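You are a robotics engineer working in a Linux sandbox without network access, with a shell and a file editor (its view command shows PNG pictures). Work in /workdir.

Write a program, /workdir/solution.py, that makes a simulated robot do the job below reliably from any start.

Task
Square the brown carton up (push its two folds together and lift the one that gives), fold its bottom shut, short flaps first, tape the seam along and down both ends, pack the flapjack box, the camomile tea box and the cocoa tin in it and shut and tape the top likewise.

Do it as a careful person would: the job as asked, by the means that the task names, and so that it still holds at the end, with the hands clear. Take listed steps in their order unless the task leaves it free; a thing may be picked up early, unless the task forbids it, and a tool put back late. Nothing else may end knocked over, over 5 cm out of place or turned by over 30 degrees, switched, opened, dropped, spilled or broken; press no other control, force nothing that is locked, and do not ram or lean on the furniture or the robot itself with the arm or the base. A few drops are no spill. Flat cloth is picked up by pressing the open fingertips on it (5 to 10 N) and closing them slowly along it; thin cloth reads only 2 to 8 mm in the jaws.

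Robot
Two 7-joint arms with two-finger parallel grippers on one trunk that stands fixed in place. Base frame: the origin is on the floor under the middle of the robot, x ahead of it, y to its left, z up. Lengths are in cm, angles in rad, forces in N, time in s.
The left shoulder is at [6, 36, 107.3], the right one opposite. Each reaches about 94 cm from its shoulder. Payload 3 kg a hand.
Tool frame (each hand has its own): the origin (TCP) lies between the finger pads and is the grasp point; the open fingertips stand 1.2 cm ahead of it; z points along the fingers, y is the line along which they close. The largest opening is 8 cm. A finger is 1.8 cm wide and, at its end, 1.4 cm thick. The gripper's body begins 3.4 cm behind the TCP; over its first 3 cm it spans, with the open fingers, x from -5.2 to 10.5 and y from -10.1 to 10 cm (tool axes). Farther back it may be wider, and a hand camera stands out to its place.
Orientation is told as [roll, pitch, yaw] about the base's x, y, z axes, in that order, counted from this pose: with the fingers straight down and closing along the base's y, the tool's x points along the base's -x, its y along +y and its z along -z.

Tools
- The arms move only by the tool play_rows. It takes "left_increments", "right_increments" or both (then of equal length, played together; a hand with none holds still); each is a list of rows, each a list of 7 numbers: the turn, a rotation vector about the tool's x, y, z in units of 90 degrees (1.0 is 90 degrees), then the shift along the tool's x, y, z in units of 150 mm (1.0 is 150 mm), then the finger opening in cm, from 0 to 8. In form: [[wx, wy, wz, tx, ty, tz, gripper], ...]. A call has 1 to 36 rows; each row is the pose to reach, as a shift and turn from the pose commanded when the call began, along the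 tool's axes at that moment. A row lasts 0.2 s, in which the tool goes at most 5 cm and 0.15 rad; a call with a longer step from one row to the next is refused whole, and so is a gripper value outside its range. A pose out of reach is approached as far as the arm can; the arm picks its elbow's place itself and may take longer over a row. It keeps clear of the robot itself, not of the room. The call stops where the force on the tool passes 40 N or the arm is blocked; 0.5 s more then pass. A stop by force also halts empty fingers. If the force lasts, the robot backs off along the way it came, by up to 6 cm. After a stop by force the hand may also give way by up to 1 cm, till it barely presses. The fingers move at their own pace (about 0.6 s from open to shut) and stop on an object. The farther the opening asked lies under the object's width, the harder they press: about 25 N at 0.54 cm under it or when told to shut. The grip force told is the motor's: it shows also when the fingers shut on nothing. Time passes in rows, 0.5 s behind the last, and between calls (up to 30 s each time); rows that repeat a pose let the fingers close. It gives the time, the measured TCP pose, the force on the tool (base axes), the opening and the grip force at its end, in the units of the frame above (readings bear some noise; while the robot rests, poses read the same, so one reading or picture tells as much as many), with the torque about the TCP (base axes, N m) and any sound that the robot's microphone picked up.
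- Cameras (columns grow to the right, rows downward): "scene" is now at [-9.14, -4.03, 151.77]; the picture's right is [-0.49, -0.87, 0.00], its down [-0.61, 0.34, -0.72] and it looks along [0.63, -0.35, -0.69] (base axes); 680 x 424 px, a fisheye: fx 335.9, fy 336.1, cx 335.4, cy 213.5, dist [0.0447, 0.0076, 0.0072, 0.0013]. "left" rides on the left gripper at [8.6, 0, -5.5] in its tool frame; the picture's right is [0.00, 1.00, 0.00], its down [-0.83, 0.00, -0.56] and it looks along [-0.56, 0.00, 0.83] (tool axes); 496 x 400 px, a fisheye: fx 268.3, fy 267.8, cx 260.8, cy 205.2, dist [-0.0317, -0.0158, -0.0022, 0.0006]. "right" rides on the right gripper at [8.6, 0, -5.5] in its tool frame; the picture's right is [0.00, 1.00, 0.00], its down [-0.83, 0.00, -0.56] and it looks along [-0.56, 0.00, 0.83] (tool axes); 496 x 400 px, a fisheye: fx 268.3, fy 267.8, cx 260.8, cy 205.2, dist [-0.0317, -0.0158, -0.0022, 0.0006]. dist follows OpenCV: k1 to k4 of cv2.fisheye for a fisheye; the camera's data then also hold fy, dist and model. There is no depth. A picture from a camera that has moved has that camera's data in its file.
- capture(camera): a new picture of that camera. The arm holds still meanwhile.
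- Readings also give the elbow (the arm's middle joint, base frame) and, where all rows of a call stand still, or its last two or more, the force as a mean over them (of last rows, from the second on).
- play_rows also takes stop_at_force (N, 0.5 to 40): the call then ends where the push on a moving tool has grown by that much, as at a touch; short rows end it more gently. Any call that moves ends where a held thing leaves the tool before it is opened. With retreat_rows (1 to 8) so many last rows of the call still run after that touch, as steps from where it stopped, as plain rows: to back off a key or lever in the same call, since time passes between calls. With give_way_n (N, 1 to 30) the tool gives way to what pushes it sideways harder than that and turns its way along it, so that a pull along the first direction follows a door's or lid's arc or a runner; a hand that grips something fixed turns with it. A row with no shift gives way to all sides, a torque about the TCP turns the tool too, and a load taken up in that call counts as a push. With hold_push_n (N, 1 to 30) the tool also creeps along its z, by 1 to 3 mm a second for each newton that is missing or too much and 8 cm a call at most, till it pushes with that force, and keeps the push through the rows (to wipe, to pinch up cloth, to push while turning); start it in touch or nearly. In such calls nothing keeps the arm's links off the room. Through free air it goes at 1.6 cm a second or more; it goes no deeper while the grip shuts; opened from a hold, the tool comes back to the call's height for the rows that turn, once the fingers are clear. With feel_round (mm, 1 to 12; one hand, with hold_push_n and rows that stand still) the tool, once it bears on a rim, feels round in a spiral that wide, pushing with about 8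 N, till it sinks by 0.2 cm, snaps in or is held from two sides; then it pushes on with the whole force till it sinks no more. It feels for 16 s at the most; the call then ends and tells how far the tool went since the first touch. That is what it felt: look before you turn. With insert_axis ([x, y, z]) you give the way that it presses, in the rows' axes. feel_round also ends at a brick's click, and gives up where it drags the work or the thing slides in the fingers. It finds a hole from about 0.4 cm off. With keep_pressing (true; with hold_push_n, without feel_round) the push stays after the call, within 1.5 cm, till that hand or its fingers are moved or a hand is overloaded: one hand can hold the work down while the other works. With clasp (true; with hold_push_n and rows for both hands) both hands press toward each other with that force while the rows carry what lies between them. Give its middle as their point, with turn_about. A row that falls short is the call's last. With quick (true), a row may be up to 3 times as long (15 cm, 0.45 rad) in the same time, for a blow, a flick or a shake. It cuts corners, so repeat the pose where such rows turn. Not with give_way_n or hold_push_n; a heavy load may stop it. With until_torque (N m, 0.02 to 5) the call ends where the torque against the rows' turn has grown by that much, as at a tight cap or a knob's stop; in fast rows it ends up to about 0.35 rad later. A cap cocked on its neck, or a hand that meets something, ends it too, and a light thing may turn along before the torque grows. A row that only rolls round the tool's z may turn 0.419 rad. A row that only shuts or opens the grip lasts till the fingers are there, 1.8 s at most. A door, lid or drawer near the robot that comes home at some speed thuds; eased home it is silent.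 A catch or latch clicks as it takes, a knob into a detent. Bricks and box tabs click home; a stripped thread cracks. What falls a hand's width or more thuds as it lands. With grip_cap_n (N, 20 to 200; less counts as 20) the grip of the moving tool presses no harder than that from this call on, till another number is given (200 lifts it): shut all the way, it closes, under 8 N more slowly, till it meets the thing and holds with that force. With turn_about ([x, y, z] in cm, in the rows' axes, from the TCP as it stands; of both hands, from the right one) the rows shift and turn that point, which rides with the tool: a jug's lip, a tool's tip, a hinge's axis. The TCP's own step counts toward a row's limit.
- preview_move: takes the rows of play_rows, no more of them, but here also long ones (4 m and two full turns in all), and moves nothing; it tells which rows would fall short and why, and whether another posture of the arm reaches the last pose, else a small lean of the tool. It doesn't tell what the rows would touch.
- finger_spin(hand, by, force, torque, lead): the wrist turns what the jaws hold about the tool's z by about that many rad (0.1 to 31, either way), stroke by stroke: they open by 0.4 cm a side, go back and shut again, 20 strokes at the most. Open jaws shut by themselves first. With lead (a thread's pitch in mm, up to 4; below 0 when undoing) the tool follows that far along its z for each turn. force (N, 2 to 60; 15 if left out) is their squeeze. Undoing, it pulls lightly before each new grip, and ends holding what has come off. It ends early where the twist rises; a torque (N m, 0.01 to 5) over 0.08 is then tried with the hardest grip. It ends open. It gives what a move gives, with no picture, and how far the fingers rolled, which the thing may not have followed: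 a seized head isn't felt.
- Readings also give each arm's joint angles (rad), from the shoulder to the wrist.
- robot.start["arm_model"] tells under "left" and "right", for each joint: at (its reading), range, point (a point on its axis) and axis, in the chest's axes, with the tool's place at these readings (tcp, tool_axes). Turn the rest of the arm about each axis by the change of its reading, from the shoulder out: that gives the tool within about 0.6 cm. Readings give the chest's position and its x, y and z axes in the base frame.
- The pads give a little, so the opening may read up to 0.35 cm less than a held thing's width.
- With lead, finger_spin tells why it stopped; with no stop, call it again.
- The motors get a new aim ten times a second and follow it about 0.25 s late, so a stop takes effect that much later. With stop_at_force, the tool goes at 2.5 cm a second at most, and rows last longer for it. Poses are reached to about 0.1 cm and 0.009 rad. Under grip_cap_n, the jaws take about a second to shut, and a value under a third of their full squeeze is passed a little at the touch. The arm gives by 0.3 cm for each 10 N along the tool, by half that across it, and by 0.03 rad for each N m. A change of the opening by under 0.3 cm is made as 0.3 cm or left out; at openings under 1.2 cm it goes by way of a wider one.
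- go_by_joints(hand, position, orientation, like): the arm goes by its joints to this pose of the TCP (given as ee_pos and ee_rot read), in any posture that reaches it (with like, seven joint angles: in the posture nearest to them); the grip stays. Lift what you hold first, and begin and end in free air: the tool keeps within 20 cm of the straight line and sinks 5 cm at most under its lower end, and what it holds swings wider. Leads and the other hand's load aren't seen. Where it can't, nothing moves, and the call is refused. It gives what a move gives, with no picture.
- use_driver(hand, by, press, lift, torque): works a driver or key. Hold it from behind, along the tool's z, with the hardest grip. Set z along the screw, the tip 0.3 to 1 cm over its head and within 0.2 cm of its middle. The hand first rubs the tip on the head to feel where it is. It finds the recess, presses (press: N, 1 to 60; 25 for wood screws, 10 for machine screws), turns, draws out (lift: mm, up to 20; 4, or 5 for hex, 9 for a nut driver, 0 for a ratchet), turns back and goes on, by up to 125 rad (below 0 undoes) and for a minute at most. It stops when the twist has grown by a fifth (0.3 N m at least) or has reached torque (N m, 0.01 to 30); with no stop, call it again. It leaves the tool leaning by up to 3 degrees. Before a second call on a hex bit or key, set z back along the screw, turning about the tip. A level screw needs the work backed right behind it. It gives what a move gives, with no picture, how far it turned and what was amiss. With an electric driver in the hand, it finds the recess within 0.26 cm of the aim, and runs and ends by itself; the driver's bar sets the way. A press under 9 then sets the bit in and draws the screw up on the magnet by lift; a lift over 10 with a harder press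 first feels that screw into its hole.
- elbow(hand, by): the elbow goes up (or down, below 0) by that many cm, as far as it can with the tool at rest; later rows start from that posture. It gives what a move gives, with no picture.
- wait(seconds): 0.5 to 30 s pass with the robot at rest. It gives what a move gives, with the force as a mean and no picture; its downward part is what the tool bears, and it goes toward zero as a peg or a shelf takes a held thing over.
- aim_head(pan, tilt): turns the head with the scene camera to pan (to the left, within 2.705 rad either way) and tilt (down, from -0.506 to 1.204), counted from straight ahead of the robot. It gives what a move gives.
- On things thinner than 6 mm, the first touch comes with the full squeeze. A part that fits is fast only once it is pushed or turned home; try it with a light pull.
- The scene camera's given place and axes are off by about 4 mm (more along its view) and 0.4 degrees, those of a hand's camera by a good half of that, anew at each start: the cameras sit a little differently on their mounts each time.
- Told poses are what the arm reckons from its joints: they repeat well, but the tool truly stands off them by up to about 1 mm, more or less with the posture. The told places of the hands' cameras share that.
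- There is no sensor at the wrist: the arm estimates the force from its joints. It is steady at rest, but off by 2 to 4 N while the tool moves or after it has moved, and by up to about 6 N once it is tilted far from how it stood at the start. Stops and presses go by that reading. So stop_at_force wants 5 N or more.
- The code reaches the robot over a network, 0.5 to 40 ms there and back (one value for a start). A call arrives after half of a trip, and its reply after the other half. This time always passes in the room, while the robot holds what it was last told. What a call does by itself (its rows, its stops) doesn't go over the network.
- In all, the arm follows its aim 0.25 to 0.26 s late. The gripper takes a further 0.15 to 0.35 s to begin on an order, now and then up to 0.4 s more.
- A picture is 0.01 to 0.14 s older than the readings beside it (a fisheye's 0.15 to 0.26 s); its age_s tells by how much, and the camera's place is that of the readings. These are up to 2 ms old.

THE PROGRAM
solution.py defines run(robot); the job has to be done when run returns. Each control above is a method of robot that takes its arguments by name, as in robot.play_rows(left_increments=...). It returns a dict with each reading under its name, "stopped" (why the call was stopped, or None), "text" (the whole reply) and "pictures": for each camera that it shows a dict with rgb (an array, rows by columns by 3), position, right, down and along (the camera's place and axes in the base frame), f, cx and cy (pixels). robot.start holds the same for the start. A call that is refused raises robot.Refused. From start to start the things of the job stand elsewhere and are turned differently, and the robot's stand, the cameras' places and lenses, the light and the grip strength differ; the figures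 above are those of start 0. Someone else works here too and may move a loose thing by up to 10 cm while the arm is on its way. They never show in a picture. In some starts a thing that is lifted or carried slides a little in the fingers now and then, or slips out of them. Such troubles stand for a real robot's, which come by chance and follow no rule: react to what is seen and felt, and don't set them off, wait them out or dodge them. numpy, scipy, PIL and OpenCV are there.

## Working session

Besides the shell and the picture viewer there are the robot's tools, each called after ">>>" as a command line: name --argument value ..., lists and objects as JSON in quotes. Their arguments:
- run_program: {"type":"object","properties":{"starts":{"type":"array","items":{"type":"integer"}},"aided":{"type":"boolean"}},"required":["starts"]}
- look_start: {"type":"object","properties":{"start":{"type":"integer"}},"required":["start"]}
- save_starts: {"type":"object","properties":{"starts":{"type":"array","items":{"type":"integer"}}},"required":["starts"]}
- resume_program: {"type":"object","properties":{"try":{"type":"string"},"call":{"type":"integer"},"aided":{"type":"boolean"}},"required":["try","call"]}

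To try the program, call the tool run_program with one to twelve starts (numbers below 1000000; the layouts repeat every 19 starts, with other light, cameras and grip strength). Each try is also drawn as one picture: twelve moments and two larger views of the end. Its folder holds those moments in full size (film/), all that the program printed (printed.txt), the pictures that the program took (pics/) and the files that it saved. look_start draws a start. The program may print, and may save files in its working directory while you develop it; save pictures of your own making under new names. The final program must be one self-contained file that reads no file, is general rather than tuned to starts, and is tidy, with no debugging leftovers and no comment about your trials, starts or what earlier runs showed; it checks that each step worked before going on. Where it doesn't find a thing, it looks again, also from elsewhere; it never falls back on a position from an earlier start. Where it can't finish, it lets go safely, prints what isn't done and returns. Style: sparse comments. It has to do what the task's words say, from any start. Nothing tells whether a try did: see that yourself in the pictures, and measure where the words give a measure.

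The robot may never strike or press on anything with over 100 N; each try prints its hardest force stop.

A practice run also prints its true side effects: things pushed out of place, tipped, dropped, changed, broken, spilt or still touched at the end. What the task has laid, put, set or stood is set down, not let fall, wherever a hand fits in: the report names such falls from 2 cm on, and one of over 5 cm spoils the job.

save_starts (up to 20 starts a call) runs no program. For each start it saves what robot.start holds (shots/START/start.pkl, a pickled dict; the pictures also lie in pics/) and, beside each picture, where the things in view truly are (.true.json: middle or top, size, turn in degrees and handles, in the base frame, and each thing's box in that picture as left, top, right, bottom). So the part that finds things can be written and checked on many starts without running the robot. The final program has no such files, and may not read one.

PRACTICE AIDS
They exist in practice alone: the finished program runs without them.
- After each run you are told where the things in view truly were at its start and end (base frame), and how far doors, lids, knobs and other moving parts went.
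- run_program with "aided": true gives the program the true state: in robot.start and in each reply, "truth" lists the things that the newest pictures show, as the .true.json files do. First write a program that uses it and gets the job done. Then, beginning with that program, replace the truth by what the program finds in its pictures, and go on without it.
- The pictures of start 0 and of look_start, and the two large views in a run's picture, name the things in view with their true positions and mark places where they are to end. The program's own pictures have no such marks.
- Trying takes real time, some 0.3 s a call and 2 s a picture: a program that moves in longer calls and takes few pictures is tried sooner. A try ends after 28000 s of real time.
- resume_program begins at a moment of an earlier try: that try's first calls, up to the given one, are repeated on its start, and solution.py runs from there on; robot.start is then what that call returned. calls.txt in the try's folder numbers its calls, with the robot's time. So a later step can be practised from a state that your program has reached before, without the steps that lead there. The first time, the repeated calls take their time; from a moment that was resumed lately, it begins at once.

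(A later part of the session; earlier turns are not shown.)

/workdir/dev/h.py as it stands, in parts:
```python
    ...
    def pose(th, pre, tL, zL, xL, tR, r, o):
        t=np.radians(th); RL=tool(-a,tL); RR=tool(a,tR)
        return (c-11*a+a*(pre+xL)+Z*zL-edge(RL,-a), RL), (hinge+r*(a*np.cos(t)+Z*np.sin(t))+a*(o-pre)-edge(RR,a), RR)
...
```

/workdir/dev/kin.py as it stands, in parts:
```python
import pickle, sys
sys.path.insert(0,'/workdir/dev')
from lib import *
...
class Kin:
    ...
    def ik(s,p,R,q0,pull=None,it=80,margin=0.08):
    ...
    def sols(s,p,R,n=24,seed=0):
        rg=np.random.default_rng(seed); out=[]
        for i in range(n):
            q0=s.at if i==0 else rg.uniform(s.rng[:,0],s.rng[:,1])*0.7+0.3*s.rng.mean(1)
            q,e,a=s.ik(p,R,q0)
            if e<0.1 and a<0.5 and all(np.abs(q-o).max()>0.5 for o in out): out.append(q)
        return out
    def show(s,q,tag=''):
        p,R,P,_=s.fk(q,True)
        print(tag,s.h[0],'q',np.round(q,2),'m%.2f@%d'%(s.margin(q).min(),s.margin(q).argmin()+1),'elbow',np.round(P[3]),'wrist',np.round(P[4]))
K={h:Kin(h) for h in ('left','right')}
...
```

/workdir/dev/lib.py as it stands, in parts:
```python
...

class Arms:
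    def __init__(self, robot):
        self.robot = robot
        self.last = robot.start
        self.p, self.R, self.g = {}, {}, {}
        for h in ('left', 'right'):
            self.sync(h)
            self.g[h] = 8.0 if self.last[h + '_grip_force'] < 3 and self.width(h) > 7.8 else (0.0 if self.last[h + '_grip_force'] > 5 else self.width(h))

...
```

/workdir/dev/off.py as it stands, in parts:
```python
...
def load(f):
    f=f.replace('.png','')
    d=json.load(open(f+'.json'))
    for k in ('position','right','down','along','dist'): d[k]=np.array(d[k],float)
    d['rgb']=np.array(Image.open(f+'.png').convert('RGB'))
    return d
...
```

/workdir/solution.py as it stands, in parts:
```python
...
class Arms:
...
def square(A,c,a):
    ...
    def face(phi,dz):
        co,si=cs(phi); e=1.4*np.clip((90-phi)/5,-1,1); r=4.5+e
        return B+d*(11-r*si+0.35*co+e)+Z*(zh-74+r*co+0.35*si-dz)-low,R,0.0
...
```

```bash
mkdir -p /workdir/src && cd /workdir && cat > src/a_base.py <<'E'
"""Square up a flat carton, seal its bottom, pack three things and seal its top."""
from dataclasses import dataclass, field, replace

import cv2
import numpy as np
from scipy.optimize import minimize
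from scipy.spatial.transform import Rotation

# Lengths are in cm and angles in degrees.
X, Y, Z = np.eye(3)
HANDS = ('left', 'right')
TABLE = 74.0
STRAIGHT_DOWN = np.diag([-1.0, 1.0, -1.0])
SHOULDER = {'left': np.array([6, 36, 107.3]), 'right': np.array([6, -36, 107.3])}
MIDDLE_YAW = {'left': -55, 'right': 45}


class Trouble(Exception):
    """A step did not go as planned."""


def require(condition, complaint):
    if not condition:
        raise Trouble(complaint)


def V(*values):
    return np.array(values, float)


def unit(v):
    return v / np.linalg.norm(v)


def cs(angle):
    return np.cos(np.radians(angle)), np.sin(np.radians(angle))


def toward(angle):
    return V(*cs(angle), 0)


def heading(v):
    return np.degrees(np.arctan2(v[1], v[0]))


def wrap(angle, middle=0, period=360):
    return (angle - middle + period / 2) % period + middle - period / 2


def at_height(p, z):
    return V(p[0], p[1], z)


def apart(p, q):
    return np.hypot(p[0] - q[0], p[1] - q[1])


def rot(axis, angle):
    return Rotation.from_rotvec(unit(axis) * np.radians(angle)).as_matrix()


def turn_between(Ra, Rb):
    return Rotation.from_matrix(Ra.T @ Rb).as_rotvec()


def blend(Ra, Rb, share):
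    return Ra @ Rotation.from_rotvec(turn_between(Ra, Rb) * share).as_matrix()


def frame(z, x):
    z = unit(z)
    x = unit(x - z * (x @ z))
    return np.column_stack([x, np.cross(z, x), z])


def down(yaw, pitch=0):
    """Fingers down; yaw 0 has the camera toward the robot, and pitch raises the camera."""
    return rot(Z, yaw) @ STRAIGHT_DOWN @ rot(Y, pitch)


def leaning(side, tilt, camera_below=True):
    """Fingers down, with the wrist leaning toward a side."""
    return down(heading(side) + 180, -tilt) if camera_below else down(heading(side), tilt)


def yaw_of(R):
    q = Rotation.from_matrix(R @ STRAIGHT_DOWN).as_quat()
    return 2 * np.degrees(np.arctan2(q[2], q[3]))


@dataclass
class Pose:
    p: np.ndarray
    R: np.ndarray
    gap: float = None

    def __add__(self, shift):
        return Pose(self.p + shift, self.R, self.gap)

    def __sub__(self, shift):
        return self + -shift

    def at(self, z):
        return Pose(at_height(self.p, z), self.R, self.gap)

    def opened(self, gap):
        return Pose(self.p, self.R, gap)


def tip_at(point, R, edge=0.0, gap=0.0):
    """The pose that puts the fingertips, or their edge at tool x = edge, on a point."""
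    return Pose(point - R @ V(edge, 0, 1.2), R, gap)


def spare_reach(hand, pose):
    wrist = pose.p - 21 * pose.R[:, 2] - SHOULDER[hand]
    along = wrist @ pose.R[:, 2]
    return 71 - np.hypot(along, np.linalg.norm(wrist - along * pose.R[:, 2]) - 8.8)


class Arms:
    """Turns poses in the base frame into rows, and keeps track of what each hand was told."""

    def __init__(self, robot):
        self.robot, self.reply = robot, robot.start
        self.aim = {h: self.measured(h).opened(8.0) for h in HANDS}
        self.held = dict.fromkeys(HANDS, 0.0)

    def measured(self, hand):
        R = Rotation.from_euler('xyz', self.reply[hand + '_ee_rot']).as_matrix()
        return Pose(V(*self.reply[hand + '_ee_pos']), R @ STRAIGHT_DOWN)

    def force(self, hand):
        return V(*self.reply[hand + '_contact_force'])

    def width(self, hand):
        return self.reply[hand + '_width']

    def heard(self, sound):
        return any(sound in line for line in self.reply['text'].split('\n') if 'heard' in line)

    def sync(self, *hands):
        for h in hands:
            self.aim[h] = self.measured(h).opened(self.aim[h].gap)

    def row(self, hand, pose):
        aim = self.aim[hand]
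        turn = turn_between(aim.R, pose.R) / (np.pi / 2)
        return [float(v) for v in (*turn, *(aim.R.T @ (pose.p - aim.p) / 15), pose.gap)]

    def path(self, hand, ways, step, turn):
        last, poses = self.aim[hand], []
        for way in ways:
            gap = last.gap if way.gap is None else way.gap
            count = int(np.ceil(max(0.1, np.linalg.norm(way.p - last.p) / step,
                                    np.linalg.norm(turn_between(last.R, way.R)) / turn)))
            poses += [Pose(last.p + (way.p - last.p) * k / count, blend(last.R, way.R, k / count), gap)
                      for k in range(1, count + 1)]
            last = poses[-1]
        return poses

    def play(self, ways, step=4.0, turn=0.14, **options):
        paths = {h: self.path(h, w, step, turn) for h, w in ways.items()}
        count = max(map(len, paths.values()))
        paths = {h: p + p[-1:] * (count - len(p)) for h, p in paths.items()}
        for first in range(0, count, 36):
            part = {h: p[first:first + 36] for h, p in paths.items()}
            self.reply = self.robot.play_rows(
                **{h + '_increments': [self.row(h, pose) for pose in p] for h, p in part.items()}, **options)
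            self.aim.update({h: p[-1] for h, p in part.items()})
            stopped = self.reply['stopped']
            if stopped:
                self.sync(*HANDS)
            self.check_holds()
            if stopped:
                require('as much as was asked' in stopped, stopped)
                return True
            for h in part:
                if h + ' hand out of reach' in self.reply['text']:
                    self.sync(h)
                    goal, got = part[h][-1], self.aim[h]
                    require(np.linalg.norm(goal.p - got.p) < 1.5 and
                            np.linalg.norm(turn_between(goal.R, got.R)) < 0.15, f'the {h} hand fell short')
        return False

    def check_holds(self):
        for h in HANDS:
            if self.held[h] and self.width(h) < self.held[h] * 0.4:
                self.held[h] = 0.0
                self.sync(h)
                raise Trouble(f'a thing slipped out of the {h} hand')

    def move(self, hand, *ways, **options):
        return self.play({hand: ways}, **options)

    def both(self, left, right, **options):
        return self.play({'left': left, 'right': right}, **options)

    def touch(self, hand, pose, force=5, step=0.2):
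        return self.move(hand, pose, step=step, stop_at_force=force)

    def unwound(self, hand, ways):
        """Adds poses so that the wrist turns the way round that its joint allows."""
        last, poses = self.aim[hand], []
        for way in ways:
            a, b = (wrap(yaw_of(R), MIDDLE_YAW[hand]) for R in (last.R, way.R))
            for share in (1 / 3, 2 / 3) if abs(a - b) > 90 else ():
                tilt = blend(rot(Z, -a) @ last.R, rot(Z, -b) @ way.R, share)
                poses.append(Pose(last.p + (way.p - last.p) * share, rot(Z, a + (b - a) * share) @ tilt, way.gap))
            poses.append(way)
            last = way
        return poses

    def travel(self, step=4.0, **ways):
        """Goes through free air."""
        self.play({h: self.unwound(h, w) for h, w in ways.items()}, step=step)
        self.sync(*ways)

    def repose(self, hand, pose, joints):
        """Goes by the joints to a pose, in the posture nearest to the given one."""
        R = pose.R @ STRAIGHT_DOWN
        yaw = np.arctan2(R[1, 0], R[0, 0])
        R = rot(Z, -np.degrees(yaw)) @ R
        angles = np.arctan2(-R[1, 2], R[1, 1]), np.arctan2(-R[2, 0], R[0, 0]), yaw
        self.reply = self.robot.go_by_joints(hand=hand, position=pose.p.tolist(),
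                                             orientation=[float(a) for a in angles], like=list(joints))
        self.sync(hand)

    def off_posture(self, hand, joints):
        return np.abs(V(*self.reply[hand + '_joint angles']) - joints).max()

    def grip(self, hand, width, slack):
        self.move(hand, self.aim[hand].opened(0.0))
        require(abs(self.width(hand) - width) < slack, f'the {hand} hand missed its hold')
        self.held[hand] = self.width(hand)

    def release(self, hand, gap=8.0):
        self.held[hand] = 0.0
        self.move(hand, self.aim[hand].opened(min(gap, 8.0)))

    def picture(self, camera):
        return self.robot.capture(camera=camera)['pictures'][camera]


E
cat > /tmp/k.py <<'E'
import sys; sys.path.insert(0,'/workdir/dev')
from kin import *
exec(open('/workdir/src/a_base.py').read().replace('def V(','def V_(').replace('class Arms','class Arms_'))
M=V(62,-3,74)
for h,hd in (('left',110),('right',-70)):
    d=toward(hd); P=Pose(at_height(M+d*20,108.6),leaning(d,25))
    print(h,P.p,spare_reach(h,P),yaw_of(P.R))
    for q in K[h].sols(P.p,P.R): K[h].show(q)
    K[h].show(K[h].ik(P.p,P.R,[0,0.3,0,1.8,0,1.2,-1],pull=V(0,0.3,0,1.8,0,1.2,-1))[0],'pull')
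for h,p in (('left',V(58,12,113)),('right',V(58,-42,113))):
    K[h].show(K[h].ik(p,down(0),[0,0.3,0,1.8,0,1.2,0])[0],'survey')
print(np.abs(leaning(X,20)-frame(-Z*cs(20)[0]-X*cs(20)[1],X)).max(), np.abs(leaning(X,20,False)-frame(-Z*cs(20)[0]-X*cs(20)[1],-X)).max())
E
python /tmp/k.py; grep -h -i "slip\|left the tool\|leaves" runs/04*/printed.txt | head -3; python -c "
import pickle; print(pickle.load(open('/workdir/shots/1/start.pkl','rb'))['text'][:1500])"
```

```text
left [ 55.15959713  15.79385242 108.6       ] 27.916719910428135 -69.99999999999999
 l q [ 0.21 -0.18  0.1   2.31  0.51  0.79 -1.24] m0.72@4 elbow [  8.  35. 140.] wrist [ 43.  24. 126.]
 l q [-1.04 -0.56  1.2   2.25  1.04  1.13 -1.56] m0.78@4 elbow [  6.  20. 136.] wrist [ 44.  21. 127.]
 l q [ 1.93  0.83 -1.9   2.23  1.24  1.36 -1.66] m0.81@4 elbow [  6.  13. 131.] wrist [ 44.  20. 128.]
 l q [ 0.87 -0.21 -0.53  2.33  0.35  0.74 -1.12] m0.71@4 elbow [  9.  38. 140.] wrist [ 44.  25. 126.]
 l q [ 1.76 -0.83 -1.3   2.3  -0.66  0.86 -0.41] m0.74@4 elbow [ 18.  56. 130.] wrist [ 46.  30. 124.]
 l q [ 1.43 -0.38 -1.07  2.34 -0.01  0.71 -0.87] m0.70@4 elbow [ 12.  45. 138.] wrist [ 44.  27. 125.]
 l q [-1.45  0.68  1.87  2.32 -0.48  0.78 -0.53] m0.72@4 elbow [ 16.  53. 133.] wrist [ 46.  29. 124.]
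pull l q [ 0.21 -0.18  0.1   2.31  0.51  0.79 -1.24] m0.72@4 elbow [  8.  35. 140.] wrist [ 43.  24. 126.]
right [ 68.84040287 -21.79385242 108.6       ] 9.89619528526503 109.99999999999999
 r q [ 0.05  0.35  0.06  1.58  0.41  1.35 -1.93] m1.38@2 elbow [ 24. -35. 134.] wrist [ 63. -30. 129.]
 r q [ 2.24 -1.06 -1.59  1.56 -0.64  1.44 -1.3 ] m0.62@1 elbow [ 30. -52. 123.] wrist [ 65. -35. 126.]
 r q [-0.77  0.63  1.14  1.59 -0.13  1.29 -1.6 ] m1.10@2 elbow [ 26. -46. 131.] wrist [ 63. -33. 127.]
 r q [ 0.69  0.44 -0.74  1.55  0.7   1.47 -2.09] m1.28@2 elbow [ 24. -28. 133.] wrist [ 63. -29. 129.]
pull r q [-0.1   0.36  0.24  1.58  0.35  1.33 -1.89] m1.37@2 elbow [ 25. -36. 134.] wrist [ 63. -30. 129.]
survey l q [ 0.25  0.04  0.18  1.87 -0.01  1.24  0.44] m1.17@4 elbow [ 15.  32. 139.] wrist [ 50.  16. 134.]
survey r q [-0.06 -0.11 -0.05  2.04 -0.01  1.21 -0.11] m0.99@4 elbow [ 11. -37. 140.] wrist [ 49. -41. 134.]
1.224646799147353e-16 1.1102230246251565e-16
clock: 0.0
left_ee_pos: [66.62, 16.03, 107.2]
left_ee_rot: [0.0, 0.0, 0.0]
left_contact_force: [0.0, 0.0, 0.0]
left_torque: [0.0, 0.0, 0.0]
left_width: 8.02
left_grip_force: 0.0
left_joint angles: [0.229, 0.274, 0.099, 1.703, -0.03, 1.166, 0.337]
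left_elbow: [21.91, 31.49, 135.5]
right_ee_pos: [55.53, -35.79, 104.86]
right_ee_rot: [0.0, 0.0, 0.0]
right_contact_force: [0.0, 0.0, 0.0]
right_torque: [0.0, 0.0, 0.0]
right_width: 8.02
right_grip_force: 0.1
right_joint angles: [-0.007, -0.129, 0.012, 2.279, 0.002, 0.991, 0.003]
right_elbow: [10.11, -35.91, 139.69]
chest position: [0.01, 0.0, 107.3]
chest axes: [[1.0, -0.0002, 0.0], [0.0002, 1.0, 0.0], [0.0, 0.0, 1.0]]
head pan, tilt: [-0.426, 0.77]
```

```bash
cd /workdir && cat > src/b_things.py <<'E'
TIN, FLAPJACK, TEA = 'cocoa tin', 'flapjack box', 'camomile tea box'
SIZES = {TIN: (5.4, 5.4, 5.6), FLAPJACK: (13.0, 4.6, 4.2), TEA: (11.0, 5.2, 4.8)}
LYING, BOTTOM_UP, UPRIGHT = 'lying', 'bottom up', 'upright'
HALF_LENGTH, HALF_WIDTH, WALL, FLAP, BOARD = 11.0, 7.5, 11.1, 7.5, 0.35


@dataclass
class Block:
    """A thing's middle on the table, the heading of its length, and its length, width and height."""
    place: np.ndarray
    yaw: float
    size: tuple
    name: str = ''

    @property
    def round(self):
        return self.name == TIN and self.size == SIZES[TIN]

    def distance(self, points):
        """How far points are from the thing, or from the room under it."""
        local = np.abs((points - self.place) @ rot(Z, self.yaw))
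        if self.round:
            outside = np.hypot(local[..., 0], local[..., 1]) - self.size[0] / 2
        else:
            outside = np.maximum(local[..., 0] - self.size[0] / 2, local[..., 1] - self.size[1] / 2)
        return np.maximum(outside, points[..., 2] - TABLE - self.size[2])


@dataclass
class Carton:
    """Lying, place is the middle of the wall underneath; standing, the middle of the footprint."""
    stance: str
    place: np.ndarray
    yaw: float
    skew: float = 87.0
    flaps: dict = field(default_factory=dict)

    @property
    def along(self):
        return toward(self.yaw)

    @property
    def across(self):
        return toward(self.yaw + 90)

    @property
    def rim(self):
        """The height of the upper long flaps' hinges; the short flaps' lie one board lower."""
        return TABLE + WALL + (FLAP + 0.05 if self.stance == BOTTOM_UP else 0.2)

    def outward(self, side):
        return {'far': self.along, 'near': -self.along, 'left': self.across, 'right': -self.across}[side]

    def flap_point(self, side, angle, radius, proud=BOARD):
        """A point of an upper flap that is folded in by an angle, proud of its inner face."""
        half, hinge = (HALF_WIDTH, self.rim) if side in HANDS else (HALF_LENGTH, self.rim - BOARD)
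        co, si = cs(angle)
        return at_height(self.place + self.outward(side) * (half - radius * si + proud * co),
                         hinge + radius * co + proud * si)

    def blocks(self):
        height = self.rim - TABLE
        return [Block(self.place, self.yaw, (23.5, 16.5, height + FLAP)),
                Block(self.place, self.yaw, (22.5, 30, height + 4.5))]


@dataclass
class Gun:
    """Place is the spot on the handle just behind the roll; yaw points to the nose."""
    place: np.ndarray
    yaw: float
    overturned: bool = False

    def point(self, ahead, left=0.0, height=0.0):
        side = -left if self.overturned else left
        return self.place + toward(self.yaw) * ahead + toward(self.yaw + 90) * side + Z * height


E
cat > src/d_job.py <<'E'
LOOK_SIDE = {'left': 110, 'right': -70}
LOOK_JOINTS = {'left': (0.2, -0.2, 0.1, 2.3, 0.5, 0.8, -1.2), 'right': (-0.1, 0.35, 0.25, 1.6, 0.35, 1.3, -1.9)}
GUN_JOINTS = (-0.25, 0.7, 0, 1.6, 0, 0.9, 0)
FLIP_JOINTS = (-0.45, 0.7, 0.55, 2.35, 2.1, 1.2, -3.1)
SURVEY = {'left': Pose(V(58, 12, 113), down(0), 8.0), 'right': Pose(V(58, -42, 113), down(0), 8.0)}
LOOKOUTS = [('left', SURVEY['left']), ('right', SURVEY['right']),
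            ('left', Pose(V(72, 22, 110), down(-80), 8.0)), ('right', Pose(V(72, -24, 110), down(80), 8.0)),
            ('left', Pose(V(56, 36, 110), down(0), 8.0))]
ASIDE = {'left': Pose(V(56, 26, 106), down(-30), 8.0), 'right': Pose(V(56, -42, 108), down(0), 8.0)}
SEAM_YAW = -33
GUN_READY = Gun(V(66, -44, TABLE), -100)
GUN_HEIGHT, GUN_PITCH, ROLLER = 2.9, 14, V(-18.2, -3.6, 0)
FAR_END = {BOTTOM_UP: ((-5, -70), (-3.5, -74), (-2, -78), (-0.1, -82)),
           UPRIGHT: ((-4.6, -66), (-3.6, -70), (-2.4, -75), (-1, -79), (-0.1, -81))}
# The short wall's angle; the push; the left tool's tilt, height and shift; the right tool's tilt, radius and shift.
SQUARING = ((6, 1.1, 9, 0.38, 0, 15, 15, 0), (13, 1.0, 9, 0.38, 0, 15, 15, 0), (20, 0.9, 9, 0.38, 0, 15, 15, 0),
            (30, 0.7, 15, 0.55, 0, 15, 15, 0), (45, 0.5, 28, 0.95, 0.2, 15, 14.8, 0.2),
            (60, 0.3, 40, 1.3, 0.3, 15, 14.6, 0.3), (75, 0.2, 47, 1.5, 0, 20, 14.4, 0.35),
            (85, 0.1, 56, 2.4, 0, 20, 14.2, 0.35), (92, 0.1, 61, 2.9, -0.3, 20, 14.1, 0.35))
PACKING = {TIN: (22, 0.0), FLAPJACK: (22, 1.3), TEA: (10, 0.0)}


def hand_points(pose):
    half = pose.gap / 2
    points = [(0.9, half, 1.2), (-0.9, half, 1.2), (0.9, half + 1.4, 1.2), (-0.9, half + 1.4, 1.2),
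              (0, half + 2.6, -2.4), (1.8, 10.1, -3.4), (-1.8, 10.1, -3.4), (1.8, 5, -3.4), (-1.8, 5, -3.4),
              (-5.2, 1.7, -4.2), (10.3, 1.3, -5), (7.7, 1.3, -4.5), (4, 4, -12), (-4, 4, -12)]
    points = np.array(points)
    return pose.p + np.vstack([points, points * V(1, -1, 1)]) @ pose.R.T


def clearance(pose, blocks):
    points = hand_points(pose)
    return min([b.distance(points).min() for b in blocks] + [points[:, 2].min() - TABLE + 0.5])


def can_take(hand, pose):
    middle = MIDDLE_YAW[hand]
    return spare_reach(hand, pose) > 0.5 and abs(wrap(yaw_of(pose.R), middle) - middle) < 140


def gun_pose(roller, across, lean):
    """The hand's pose for a place of the gun's roller; at lean 0 the gun hangs straight down."""
    R = rot(across, -lean) @ frame(across, Z)
    return Pose(roller - R @ ROLLER, R @ rot(Y, GUN_PITCH))


def gun_raised(gun, angle):
    """The hand's pose with the gun's tail raised and its nose still on the table."""
    co, si = cs(angle)
    return Pose(gun.point(0, 0, 19.4 * si + GUN_HEIGHT * co + (0.3 if angle else 0)),
                down(gun.yaw, angle + GUN_PITCH))


class Job:
    def __init__(self, robot):
        self.robot, self.arms, self.eyes = robot, Arms(robot), Eyes()
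        self.items, self.packed = {}, []
        self.front = self.left_edge = self.carton = self.gun = self.gun_home = self.work = None

    # Looking

    def go(self, high=104, **poses):
        """Rises, goes across and comes down."""
        ways = {}
        for hand, pose in poses.items():
            now = self.arms.aim[hand]
            ways[hand] = [now.at(max(now.p[2], high)), pose.at(max(pose.p[2], high)), pose]
        self.arms.travel(**ways)

    def look_pose(self, hand, around):
        side = toward(LOOK_SIDE[hand])
        return Pose(at_height(around + side * 20, 108.6), leaning(side, 25), 8.0)

    def stand_back(self, hands=HANDS):
        poses = {h: self.look_pose(h, self.work) for h in hands}
        self.go(**poses)
        for h in hands:
            if self.arms.off_posture(h, LOOK_JOINTS[h]) > 0.6:
                self.arms.repose(h, poses[h], LOOK_JOINTS[h])

    def view(self, camera):
        return self.eyes.view(self.arms.picture(camera), self.arms)

    def search(self, what, recognise, hands=HANDS):
        for hand, pose in LOOKOUTS:
            if hand in hands:
                self.go(**{hand: pose})
                found = recognise(self.view(hand))
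                if found:
                    return found
        raise Trouble(f'the {what} is not to be seen')

    def see_carton(self, *stances, hands=HANDS):
        self.stand_back(hands)
        views = [self.view(h) for h in hands]
        carton = self.eyes.carton(views, self.carton, stances)
        if not carton:
            carton = self.eyes.carton(views + [self.view('scene')], self.carton, stances)
        require(carton, 'the carton is not to be made out')
        self.carton = carton
        return carton

    def survey(self):
        self.robot.aim_head(pan=-0.15, tilt=0.72)
        self.go(**SURVEY)
        views = [self.view(h) for h in HANDS]
        self.front, self.left_edge = self.eyes.table_edges(views)
        x = np.clip(self.front + 11.5, 62, 65)
        self.work = V(x, -3 + (x - 62) / 2, TABLE)
        self.carton = self.eyes.flat_carton(views) or self.search('carton', lambda v: self.eyes.flat_carton([v]))
        self.gun = self.eyes.gun(views[1]) or self.search('tape gun', self.eyes.gun)
        for name in SIZES:
            self.items[name] = self.eyes.item(views[0], name) or self.find_item(name)

    # The things to pack

    def find_item(self, name):
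        self.items[name] = self.search(name, lambda view: self.eyes.item(view, name))
        return self.items[name]

    def obstacles(self, name):
        others = [item for other, item in self.items.items() if other != name]
        return others + (self.carton.blocks() if self.carton.stance != LYING else [])

    def plan_hold(self, item, grips, depth):
        """The best hold on an item among (pitch, offset toward the camera), with its cost."""
        gap = min(8.0, item.size[1] + 2.6)
        best = None
        for yaw in range(-180, 180, 30) if item.round else (item.yaw, item.yaw + 180):
            for pitch, offset in grips:
                if abs(offset) > item.size[0] / 2 - 2:
                    continue
                spot = item.place - toward(yaw) * offset + Z * (item.size[2] - depth)
                pose = Pose(spot, down(yaw, pitch), gap)
                room = clearance(pose, self.obstacles(item.name))
                cost = abs(pitch) / 15 + abs(offset) / 2 + abs(wrap(yaw + 70)) / 150 - min(room, 2)
                if room > 0.4 and can_take('left', pose) and (not best or cost < best[0]):
                    best = cost, pose
        return best

    def take(self, name, grips, depth, high):
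        """Grips an item after a last look from just above it; gives None if no hold suits."""
        for _ in range(5):
            plan = self.plan_hold(self.items[name], grips, depth)
            if not plan:
                return None
            hover = plan[1] + Z * 9
            self.go(high, left=hover)
            item = self.eyes.item(self.view('left'), name, self.items[name]) or self.find_item(name)
            self.items[name] = item
            plan = self.plan_hold(item, grips, depth)
            now = self.arms.aim['left']
            if plan and apart(plan[1].p, now.p) < 2.5 and np.linalg.norm(turn_between(plan[1].R, now.R)) < 0.6:
                self.arms.travel(left=[plan[1] + Z * 5])
                self.arms.move('left', plan[1], step=1.5)
                self.arms.grip('left', item.size[1], 0.9)
                return plan[1]
        raise Trouble(f'the {name} does not stay put')

    def rake(self, name, high):
        """Draws an item that no hold reaches toward the arm, with the fingertips on its top."""
        for again in (True, False):
            item = self.items[name]
            way = unit(at_height(SHOULDER['left'] - item.place, 0))
            if self.carton.stance != LYING and apart(item.place, self.carton.place) < 25:
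                way = unit(item.place - self.carton.place)
            ends = [item.place + toward(item.yaw) * k * (item.size[0] / 2 - 2.5) for k in (0, 0.5, -0.5, 1, -1)]
            poses = [tip_at(p + Z * item.size[2], leaning(way, 38), 0.9, 1.0) for p in ends]
            pose = next((p for p in poses if spare_reach('left', p) > 0), None)
            pose = pose or max(poses, key=lambda p: spare_reach('left', p))
            if again:
                self.go(high, left=pose + Z * 8 + way * 3)
                self.items[name] = self.eyes.item(self.view('left'), name, item) or self.find_item(name)
        self.go(pose.p[2] + 6, left=pose + Z * 1.2)
        self.arms.move('left', pose - Z * 0.25, step=0.3)
        self.arms.move('left', pose - Z * 0.25 + way * 9, step=1.2)
        self.items[name] = replace(self.items[name], place=self.items[name].place + way * 8)
        hover = pose + way * 9 + Z * 10
        self.arms.travel(left=[hover])
        self.items[name] = self.eyes.item(self.view('left'), name, self.items[name]) or self.find_item(name)

    def slots(self):
        return [V(max(self.front + 7, 56) + 9.5 * k, min(self.left_edge - 8.5, 33), TABLE) for k in range(3)]

    def park(self, name, high):
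        grips = [(pitch, offset) for pitch in (0, -12, -25, 20) for offset in (0, 3, -3)]
        for _ in range(3):
            hold = self.take(name, grips, 1.5, high)
            if hold:
                break
            self.rake(name, high)
        require(hold, f'the {name} is out of reach')
        item, others = self.items[name], self.obstacles(name)
        spread = np.linspace(-7, 7, 8)[:, None] * Y
        slot = min(self.slots(), key=lambda s: apart(s, item.place) + 100 * sum(
            b.distance(s + spread).min() < 5 for b in others))
        turn = rot(Z, -90 - yaw_of(hold.R))
        goal = Pose(slot + turn @ (hold.p - item.place) + Z * 0.1, turn @ hold.R)
        route = np.linspace(item.place, slot, 12)
        lift = Z * max([2] + [b.size[2] + 1.5 for b in others if b.distance(route).min() < 8])
        shut = hold.opened(0.0)
        self.arms.play({'left': self.arms.unwound('left', [shut + lift, goal + lift, goal + Z])}, step=3)
        self.arms.move('left', goal, step=0.5)
        self.arms.release('left', hold.gap)
        self.items[name] = replace(item, place=slot, yaw=90)
        self.arms.travel(left=[goal + Z * 9])

    def clear_table(self):
        """Sets the three things down in a row at the left, out of the carton's way."""
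        self.go(right=ASIDE['right'])
        for _ in range(9):
            waiting = [item for item in self.items.values() if min(apart(item.place, s) for s in self.slots()) > 2]
            if not waiting:
                return
            item = min(waiting, key=lambda i: -i.place[1] + 50 * (not self.plan_hold(i, [(0, 0), (-25, 0)], 1.5)))
            try:
                self.park(item.name, 88)
            except Trouble as trouble:
                self.recover(trouble)
                self.find_item(item.name)
        raise Trouble('the table is not clear')

    # Squaring the carton up

    def see_flat(self):
        middle = self.carton.place + self.carton.along * 7.5
        self.go(90, right=Pose(at_height(middle - X * 6, 106), down(0), 8.0))
        self.carton = (self.eyes.flat_carton([self.view('right')]) or
                       self.search('carton', lambda view: self.eyes.flat_carton([view])))
        return self.carton

    def slide_flat(self):
        """Slides the flat carton to where both hands reach its folds."""
        gun_side = max(self.gun.point(7.6, 2.5)[1] + 5.4, self.gun.point(-11)[1], self.gun.point(19)[1])
        goal = Carton(LYING, V(66, np.clip(gun_side + 33, -10, -5), TABLE), -94)
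        self.go(left=ASIDE['left'])
        for _ in range(6):
            flat = self.see_flat()
            if apart(flat.place, goal.place) < 2.5 and abs(flat.yaw - goal.yaw) < 3.5:
                return flat
            start, end = (tip_at(c.place + c.along * 7.5 + Z * 0.93, down(c.yaw + 90), gap=8.0) for c in (flat, goal))
            self.arms.travel(right=[start + Z * 10, start + Z * 2])
            self.arms.move('right', start, step=0.4)
            self.arms.move('right', end, step=1.5, turn=0.05)
            self.arms.travel(right=[end + Z * 3])
            self.carton = goal
        raise Trouble('the flat carton does not slide into place')

    def push_folds(self, flat):
        """Pushes the two folds together and follows the one that rises."""
        A, c, a = self.arms, flat.place, flat.along
        left_fold, hinge = c - a * HALF_LENGTH, c + a * HALF_LENGTH + Z * BOARD
        left = tip_at(left_fold - a * 1.0 + Z * 0.38, leaning(-a, 9, False), 0.9, 4.0)
        right = tip_at(hinge + a * 16 + Z * 0.52, leaning(a, 15, False), 0.9, 4.0)
        self.go(88, left=left + Z * 2, right=right + Z * 2)
        A.both([left], [right], step=0.5)
        A.both([left + a * 2.1], [right - a * 2.1], step=0.3)
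        require(A.force('left') @ a < -5 and A.force('right') @ a > 5, 'the fingers missed the folds')
        for angle, push, tilt, height, shift, right_tilt, radius, right_shift in SQUARING:
            co, si = cs(angle)
            left = tip_at(left_fold + a * (push + shift) + Z * height, leaning(-a, tilt, False), 0.9, 4.0)
            right = tip_at(hinge + a * (radius * co + right_shift - push) + Z * radius * si,
                           leaning(a, right_tilt, False), 0.9, 4.0)
            A.both([left], [right], step=1.0, turn=0.06)
        A.move('left', left - a * 3 + Z * 5)

    def fold_first_flap(self, tube):
        """Holds the open tube down and folds a short bottom flap in, which keeps it square."""
        A, c, a, b = self.arms, tube.place, tube.along, tube.across
        press = tip_at(c - a * 7 + Z * 15.35, down(heading(b)), gap=6.0)
        A.travel(left=[A.aim['left'].at(96) - a * 5, press + Z * 4 - a * 5, press + Z * 1.2])
        A.move('left', press - Z * 0.6, step=0.4)
        require(A.force('left')[2] > 7, 'the carton did not open')
        A.move('right', A.aim['right'] + Z * 3 + a * 3, step=1)

        def pushing(angle, radius, swing):
            co, si = cs(angle)
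            fingers = b * cs(swing)[1] - a * cs(swing)[0]
            stand_off = BOARD + 1.4 * abs(cs(angle - swing)[1])
            point = c + a * 10.65 - b * 5.2 + Z * 10 - (b * co + a * si) * radius + (a * co - b * si) * stand_off
            return tip_at(point, frame(fingers, Z))

        start = pushing(-15, 5.5, 0)
        A.travel(right=[A.aim['right'].at(96) + a * 10, start + Z * 10 + a * 4, start])
        stroke = [pushing(*w) for w in ((10, 5.5, 0), (30, 5.5, 5), (50, 5.5, 10), (70, 5, 18), (90, 4.5, 25))]
        A.move('right', *stroke, pushing(96, 4.2, 30), step=1.0)
        A.move('left', press + Z * 3, step=0.6)
        A.move('right', *stroke[::-1], start + a * 6, step=1.5)
        self.carton = replace(tube, skew=87)

    def stand_up(self, tube):
        """Pinches a corner of the upper bottom flap and tips the tube onto its top flaps."""
        A = self.arms
        lying = np.column_stack([tube.along, tube.across, Z])
        standing = np.column_stack([-Y, -Z, X])
        co, si = cs(tube.skew)
        middle = tube.place + tube.along * 7.5 * co + Z * (7.5 * si + 0.2)
        corner, fingers = V(8.5 + 7.5 * co, -11.5, 7.5 * si + BOARD), frame(V(-1, 1, 0), V(-1, -1, 0))
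        pinch = Pose(middle + lying @ corner, lying @ fingers, 4.0)
        self.go(left=ASIDE['left'].at(110))
        self.go(right=Pose(pinch.p + tube.along * 12 + Z * 8, down(-90, 45), 4.0))
        A.travel(right=[Pose(pinch.p + tube.along * 10 - tube.across * 3, frame(-tube.along, Z)),
                        pinch - pinch.R[:, 2] * 6])
        A.move('right', pinch, step=1)
        A.grip('right', BOARD, 0.2)
        goal, ways = V(66, -10, TABLE), []
        for share in np.linspace(0, 1, 10):
            R = blend(np.eye(3), standing @ lying.T, share) @ lying
            height = 13.05 * abs(R[2, 1]) + 7.7 * abs(R[2, 2]) + 1.0
            ways.append(Pose(at_height(middle + (goal - middle) * share, TABLE + height) + R @ corner, R @ fingers))
        self.carton = Carton(BOTTOM_UP, goal, -90)
        A.move('right', *ways, step=2, turn=0.09)
        A.move('right', ways[-1] - Z * 1.0, step=0.4)
        A.release('right', 4.0)
        A.travel(right=[A.aim['right'] - ways[-1].R[:, 2] * 7])

    def square_up(self):
        for _ in range(4):
            if self.carton.stance == LYING and self.carton.skew < 70:
                flat = self.slide_flat()
                self.push_folds(flat)
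                self.fold_first_flap(flat)
            else:
                self.stand_up(self.carton)
            if self.see_carton(LYING, BOTTOM_UP).stance == BOTTOM_UP:
                return
        raise Trouble('the carton does not stand')

    def bring_to_place(self, stance):
        """Turns and slides the open carton by a long flap to where both arms can work on it."""
        A = self.arms
        for _ in range(4):
            box = self.see_carton(stance)
            turn = wrap(SEAM_YAW - box.yaw)
            if apart(box.place, self.work) < 1.8 and abs(turn) < 3.5:
                return box
            pinch = Pose(box.flap_point('right', box.flaps['right'], FLAP - 1.2, BOARD / 2), down(box.yaw), 4.0)
            self.go(left=ASIDE['left'].at(110))
            self.go(106, right=pinch + Z * 4)
            A.move('right', pinch, step=1.5)
            A.grip('right', BOARD, 0.2)
            ways = [Pose(box.place + (self.work - box.place) * k + rot(Z, turn * k) @ (pinch.p - box.place),
                         down(box.yaw + turn * k)) for k in np.linspace(0, 1, 7)]
            self.carton = replace(box, place=self.work, yaw=SEAM_YAW)
            A.move('right', *[w + Z * 0.3 for w in ways], ways[-1], step=2, turn=0.1)
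            A.release('right', 4.0)
            A.travel(right=[ways[-1] + Z * 6])
        raise Trouble('the carton does not stay in its place')

    # Folding

    def fold_short_flap(self, box, side):
        """Starts the flap by its edge, then bends it well in, since it springs back."""
        hand = 'right' if side == 'far' else 'left'
        out, beside = box.outward(side), box.outward(hand)
        R = leaning(beside, -8)

        def by_edge(angle, press):
            return tip_at(box.flap_point(side, angle, FLAP, 0.25) + beside * 3.3 - Z * press, R, -0.9)

        def by_face(angle, press):
            corner = 1.4 * np.clip((90 - angle) / 5, -1, 1)
            spot = box.flap_point(side, angle, 4.5 + corner) + out * corner
            return tip_at(spot + beside * 3.3 - Z * press, R, -0.9)

        rest, high = box.flaps[side], box.rim + 13
        if rest < 25:
            self.go(high, **{hand: by_edge(rest, -1.2)})
            stroke = [(rest, 0.4)] + [w for w in ((8, 0.5), (16, 0.5), (25, 0.4), (40, 0.3), (55, 0.2), (70, 0.15),
                                                  (82, 0.1), (92, 0.1)) if w[0] > rest]
            self.arms.move(hand, *[by_edge(*w) for w in stroke], step=0.6)
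            back = ((75, 0), (55, 0), (40, -0.3), (30, -1))
            self.arms.move(hand, *[by_edge(*w) for w in back], by_face(30, -0.5), step=1.5)
        else:
            self.go(high, **{hand: by_face(min(rest, 50) - 8, -1)})
        self.arms.move(hand, *[by_face(a, 0.15) for a in (45, 55, 70, 85, 95, 108, 122)], step=0.7)
        self.arms.move(hand, *[by_face(a, 0) for a in (105, 95, 85, 70, 55)], by_face(55, -9), step=1.5)

    def fold_short_flaps(self, stance):
        for _ in range(6):
            box = self.see_carton(stance)
            waiting = [side for side in ('far', 'near') if box.flaps[side] < 49]
            if not waiting:
                return box
            self.go(**{'left' if waiting[0] == 'far' else 'right': ASIDE['left' if waiting[0] == 'far' else 'right']})
            self.fold_short_flap(box, waiting[0])
        raise Trouble('a short flap does not stay folded')

    def seam_hold(self, box, press, gap=2.5):
        spot = at_height(box.place - box.along * 7.5, box.rim + BOARD - press)
        return tip_at(spot, down(box.yaw, -40), 0.9, gap)

    def fold_long_flaps(self, box):
        """Folds both long flaps over the short ones; the left hand then holds the seam shut."""
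        A, s, t = self.arms, box.along, box.across

        def right_at(angle, press=0.0):
            tilt = np.clip(angle, 0, 25)
            R = leaning(-t, tilt)
            if angle < 0:
                spot = box.flap_point('right', angle, FLAP) - Z * 1.2
            else:
                heel = 1.8 * np.clip((angle + tilt - 85) / 10, 0, 1)
                spot = box.flap_point('right', angle, 6.3 - heel) - R[:, 0] * heel
            return tip_at(spot + s * 4.5 - Z * press, R, -0.9)

        def left_at(angle, gap, press=0.0):
            spot = box.flap_point('left', angle, FLAP) - Z * 1.2 if angle < 0 else box.flap_point('left', angle, 6.25)
            return tip_at(spot - t * gap / 2 - s * 7.5 - Z * press, down(box.yaw, -40), 0.9, gap)

        rest = box.flaps['right']
        shorts = tip_at(at_height(box.place + t * 3.3, box.rim - 0.15), leaning(t, -8), -0.9, 8.0)
        self.go(box.rim + 13, left=shorts + Z * 6, right=right_at(rest) - t * 1.8)
        A.move('left', shorts, step=0.7)
        require(A.force('left')[2] > 2, 'the fingers missed the short flaps')
        A.move('right', *[right_at(a, 0.2) for a in np.linspace(rest, 40, 11)], step=0.7)
        A.move('left', shorts + Z * 2, shorts + Z * 12, shorts + Z * 13 + t * 9 - s * 4, step=2)
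        A.move('right', *[right_at(a, 0.3) for a in (50, 60, 70, 80, 90)], step=0.7)
        rest = box.flaps['left']
        self.go(box.rim + 13, left=left_at(rest, 5.0) + t * 1.8)
        A.move('left', *[left_at(a, 5.0) for a in np.linspace(rest, 20, 9)], step=0.7)
        A.move('left', *[left_at(a, 2.5, 0.2) for a in (20, 35, 50, 65, 80)], self.seam_hold(box, 0.2), step=0.7)
        A.move('left', self.seam_hold(box, 1.15), step=0.3)
        require(A.force('left')[2] > 10, 'the long flaps are not held')
        A.move('right', A.aim['right'] + Z * 3, A.aim['right'] + Z * 12 - t * 12, step=2)

    # The tape gun

    def see_gun(self, pose):
        """Looks at the gun from above a pose."""
        hover = pose + Z * 14
        self.go(100, right=ASIDE['right'].at(104))
        self.arms.repose('right', Pose(at_height(hover.p, 100), hover.R), GUN_JOINTS)
        self.arms.travel(right=[hover])
        self.gun = self.eyes.gun(self.view('right')) or self.search('tape gun', self.eyes.gun, ['right'])
        return self.gun

    def tail_hold(self, gun, goal):
        turn = np.clip(wrap(goal.yaw - gun.yaw), -135, 135)
        yaws = [wrap(gun.yaw + k, MIDDLE_YAW['right']) for k in (0, 180)]
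        yaw = min(yaws, key=lambda y: max(abs(y - 45), abs(y + turn - 45), 150))
        return Pose(gun.point(-6, 0, GUN_HEIGHT), down(yaw, -10 if yaw == yaws[0] else 10), 6.0), turn

    def drag_gun(self, goal):
        A, gun = self.arms, self.gun
        hold, turn = self.tail_hold(gun, goal)
        self.go(88, right=hold + Z * 5)
        A.move('right', hold, step=2)
        A.grip('right', 2.25, 0.4)
        ways = []
        for share in np.linspace(0, 1, 9)[1:]:
            self.gun = replace(gun, place=gun.place + (goal.place - gun.place) * share, yaw=gun.yaw + turn * share)
            ways.append(Pose(self.gun.point(-6, 0, GUN_HEIGHT), rot(Z, turn * share) @ hold.R))
        A.move('right', *ways, step=2, turn=0.1)
        A.release('right', 6.0)
        A.travel(right=[ways[-1] + Z * 8])

    def bring_gun(self, goal):
        for _ in range(5):
            near = apart(self.gun.place, goal.place) < 2.5 and abs(wrap(self.gun.yaw - goal.yaw)) < 8
            ready = near and goal is GUN_READY
            gun = self.see_gun(gun_raised(self.gun, 0).opened(8.0) if ready else self.tail_hold(self.gun, goal)[0])
            self.gun_home = self.gun_home or gun
            if apart(gun.place, goal.place) < 2.5 and abs(wrap(gun.yaw - goal.yaw)) < 8:
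                require(not gun.overturned, 'the gun is overturned')
                if near:
                    return gun
            else:
                self.drag_gun(goal)
        raise Trouble('the tape gun does not come to its place')

    def take_gun(self):
        A, gun = self.arms, self.bring_gun(GUN_READY)
        hold = gun_raised(gun, 0).opened(6.0)
        A.travel(right=[hold + Z * 4])
        A.move('right', hold, step=1.5)
        A.grip('right', 2.25, 0.4)
        A.move('right', *[gun_raised(gun, a) for a in (5, 15, 25, 35, 45, 55)], step=2, turn=0.1)

    def lay_gun_down(self):
        A = self.arms
        ways = [gun_raised(GUN_READY, a) for a in (55, 45, 35, 25, 15, 5, 0)]
        A.move('right', ways[0] + Z * 4, ways[0], step=3, turn=0.1)
        A.move('right', *ways[1:], step=2, turn=0.1)
        A.release('right', 6.0)
        self.gun = GUN_READY
        A.travel(right=[ways[-1] + Z * 12])

    def run_tape(self, box):
        """Rolls tape up the far end, along the seam and down the near end, and cuts it."""
        A, s, t = self.arms, box.along, box.across
        top = at_height(box.place, box.rim + 0.22)

        def pose(along, height, lean):
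            return gun_pose(top + s * along + Z * height, t, lean)

        def roll(*ways, step=0.5, turn=0.06):
            A.move('right', *[pose(*w) for w in ways], step=step, turn=turn)
            self.note(ways[-1], top, s)

        def feel_wall(along, height, lean):
            hold = A.aim['left']
            require(A.touch('right', pose(along, height, lean), step=0.1), 'the roller missed the end wall')
            roller = A.aim['right'].p + A.aim['right'].R @ rot(Y, -GUN_PITCH) @ ROLLER
            A.move('left', hold)
            return (roller - top) @ s

        A.move('right', pose(15, -1, 0) - t * 22 + Z * 3, pose(15, -1, -30) - t * 10, pose(15, -1, -30),
               step=3, turn=0.1)
        climb = FAR_END[box.stance]
        roll((14, *climb[0]), step=2, turn=0.12)
        A.sync('right')
        wall = feel_wall(11.3, *climb[0])
        for height, lean in climb:
            roll((wall - 0.35, height, lean))
        corner = [(wall - 1.2 + 0.88 * cs(a)[0], 0.88 * cs(a)[1] - 0.05, lean)
                  for a, lean in ((30, -58), (60, -28), (90, 0))]
        roll(*corner)
        roll((9, 0.75, 2))
        roll((3, 0.75, 2))

        # The tape holds the flaps now, so the left hand makes way and holds the carton by its edge.
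        edge = tip_at(top + t * 6.3, leaning(t, 50), 0.9, 4.0)
        A.move('left', A.aim['left'] + Z * 3, A.aim['left'] + Z * 6 - s * 3 + t * 6, step=1)
        A.travel(left=[edge + Z * 5 + t * 6, edge + Z * 0.6])
        A.move('left', edge - Z * 0.7, step=0.3)
        roll((-4, 0.75, 2), step=0.8)
        roll((-10.5, 0.75, 2), step=0.8)
        roll((-12.3, 0.9, 2))
        roll((-13.3, 0.9, 20), (-13.5, -0.3, 82), step=1, turn=0.12)
        wall = feel_wall(-11.3, -0.3, 82) + 0.35
        cut = False
        for height, lean in ((-0.3, 82), (-2, 82), (-4, 82), (-5.5, 82), (-5.5, 60), (-5.5, 45), (-5.5, 38),
                             (-5.5, 32), (-5.5, 26)):
            roll((wall, height, lean))
            cut = A.heard('snap')
            if cut and lean < 82:
                break
        roll((wall - 3, -5.5, 36), step=1, turn=0.12)
        roll((wall - 5, 2, 10), step=2, turn=0.12)
        A.both([edge + Z * 8 + t * 6], [A.aim['right'] - t * 18 + s * 14], step=3)

    def note(self, *_):
        pass

    def seal(self, stance):
        self.fold_long_flaps(self.fold_short_flaps(stance))
        box = self.see_carton(stance, hands=['right'])
        self.take_gun()
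        self.run_tape(box)
        self.lay_gun_down()
        self.see_carton(stance)

    # Turning over and packing

    def turn_over(self):
        """Clasps the carton between the hands and rolls it end over end."""
        A, box = self.arms, self.see_carton(BOTTOM_UP, UPRIGHT)
        if box.stance == UPRIGHT:
            return

        def clasp(angle, stand_off, lift=0.0):
            co, si = cs(angle)
            share = angle / 180
            t = toward(box.yaw + (SEAM_YAW - box.yaw) * share + 90)
            height = max(11.5 * co, -7.35 * co) + 11.35 * si + lift
            middle = box.place + (self.work - box.place) * share + Z * height
            return (tip_at(middle + t * (7.85 + stand_off), leaning(t, 60), -0.9),
                    tip_at(middle - t * (7.85 + stand_off), frame(t, -Z) @ rot(Z, angle), gap=8.0))

        def play(*states, **options):
            pairs = [clasp(*state) for state in states]
            A.both([p[0] for p in pairs], [p[1] for p in pairs], **options)

        left, right = clasp(0, 4)
        self.go(right=ASIDE['right'])
        A.repose('right', right - box.across * 10 + Z * 14, FLIP_JOINTS)
        A.travel(left=[left + Z * 12 + box.across * 4, left], right=[right + Z * 2, right], step=3)
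        play((0, 0.5), (0, -0.35), step=0.5)
        require(A.force('left') @ box.across > 3 and A.force('right') @ box.across < -3, 'the carton is not clasped')
        self.carton = Carton(UPRIGHT, self.work, SEAM_YAW)
        play(*[(angle, -0.35, 0.8) for angle in range(0, 181, 5)])
        play((180, -0.35), step=0.4)
        play((180, 3), step=1)
        left, right = clasp(180, 6)
        A.travel(left=[left + Z * 22], right=[right + Z * 22 - self.carton.across * 6])
        A.repose('right', self.look_pose('right', self.work), LOOK_JOINTS['right'])

    def spread_flaps(self):
        """Bends the long top flaps out of the way."""
        box = self.bring_to_place(UPRIGHT)

        def bending(side, angle):
            return tip_at(box.flap_point(side, -angle, 6, 0), leaning(box.outward(side), 8), 0.9)

        self.go(**{h: bending(h, -10) + Z * 3 for h in HANDS})
        for angles, step in (((-10, 10, 30, 50, 70, 90, 110), 0.8), ((90, 70, 50), 1.0)):
            self.arms.play({h: [bending(h, a) for a in angles] for h in HANDS}, step=step)
        box = self.see_carton(UPRIGHT)
        require(max(box.flaps[h] for h in HANDS) < -40, 'the top flaps are not spread')

    def put_in(self, name):
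        A, box = self.arms, self.see_carton(UPRIGHT)
        s, t = box.along, box.across
        self.go(right=ASIDE['right'])
        pitch, offset = PACKING[name]
        hold = self.take(name, [(pitch, offset)], 0.4, 99)
        if not hold:
            self.park(name, 99)
            hold = self.take(name, [(pitch, offset)], 0.4, 99)
        require(hold, f'the {name} cannot be taken')
        size = self.items[name].size
        R = down(box.yaw - 90, pitch)
        under = 4.2 if name == TEA else 0
        goal = Pose(box.place + t * (1.3 if pitch > 15 else 0) + s * 0.2 + Z * (under + size[2] + 0.1), R, 0.0)
        ways = [hold.opened(0.0) + Z * 2, (goal + t * 24).at(90), (goal + t * 20).at(97), goal.at(97)]
        A.play({'left': A.unwound('left', ways)})
        A.sync('left')
        if name == TIN:
            def rolled(angle, lift=0.0):
                co, si = cs(angle)
                return Pose(box.place + t * 1.3 - s * 6 * si + Z * (0.9 + 5.2 * co + 2.7 * si + lift), rot(t, angle) @ R)

            A.move('left', goal.at(91), rolled(0, 1.5), step=1.5)
            A.move('left', *[rolled(a, 0.8) for a in (12, 24, 35)], rolled(35), step=0.6, turn=0.08)
            A.release('left')
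            A.move('left', rolled(35, 3), rolled(18, 3.5), rolled(0, 4), step=1, turn=0.1)
        else:
            A.move('left', goal.at(91), goal + Z, step=1.5)
            A.move('left', goal, step=0.4)
            A.release('left', size[1] + 1.2)
        A.move('left', A.aim['left'].at(101), step=2)
        self.view('left')
        del self.items[name]

    def pack(self):
        for name in PACKING:
            if name in self.items:
                self.put_in(name)

    def put_gun_back(self):
        self.go(left=ASIDE['left'])
        self.bring_gun(self.gun_home)
        self.go(**ASIDE)

    def recover(self, trouble):
        print('Trouble:', trouble)
        A = self.arms
        for h in HANDS:
            A.held[h] = 0.0
        A.sync(*HANDS)
        A.play({h: [A.aim[h].opened(8.0)] for h in HANDS})
        A.play({h: [A.aim[h] - A.aim[h].R[:, 2] * 3 + Z * 3] for h in HANDS if A.aim[h].p[2] < 200}, step=1.5)

    def steps(self):
        return [('look round', self.survey), ('clear the table', self.clear_table),
                ('square the carton up', self.square_up),
                ('stand it in place', lambda: self.bring_to_place(BOTTOM_UP)),
                ('shut and tape the bottom', lambda: self.seal(BOTTOM_UP)),
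                ('turn the carton over', self.turn_over), ('open its top', self.spread_flaps),
                ('pack the three things', self.pack), ('shut and tape the top', lambda: self.seal(UPRIGHT)),
                ('put the tape gun back', self.put_gun_back)]


E
cat > src/c_truth.py <<'E'
class Eyes:
    def view(self, pic, arms): return pic
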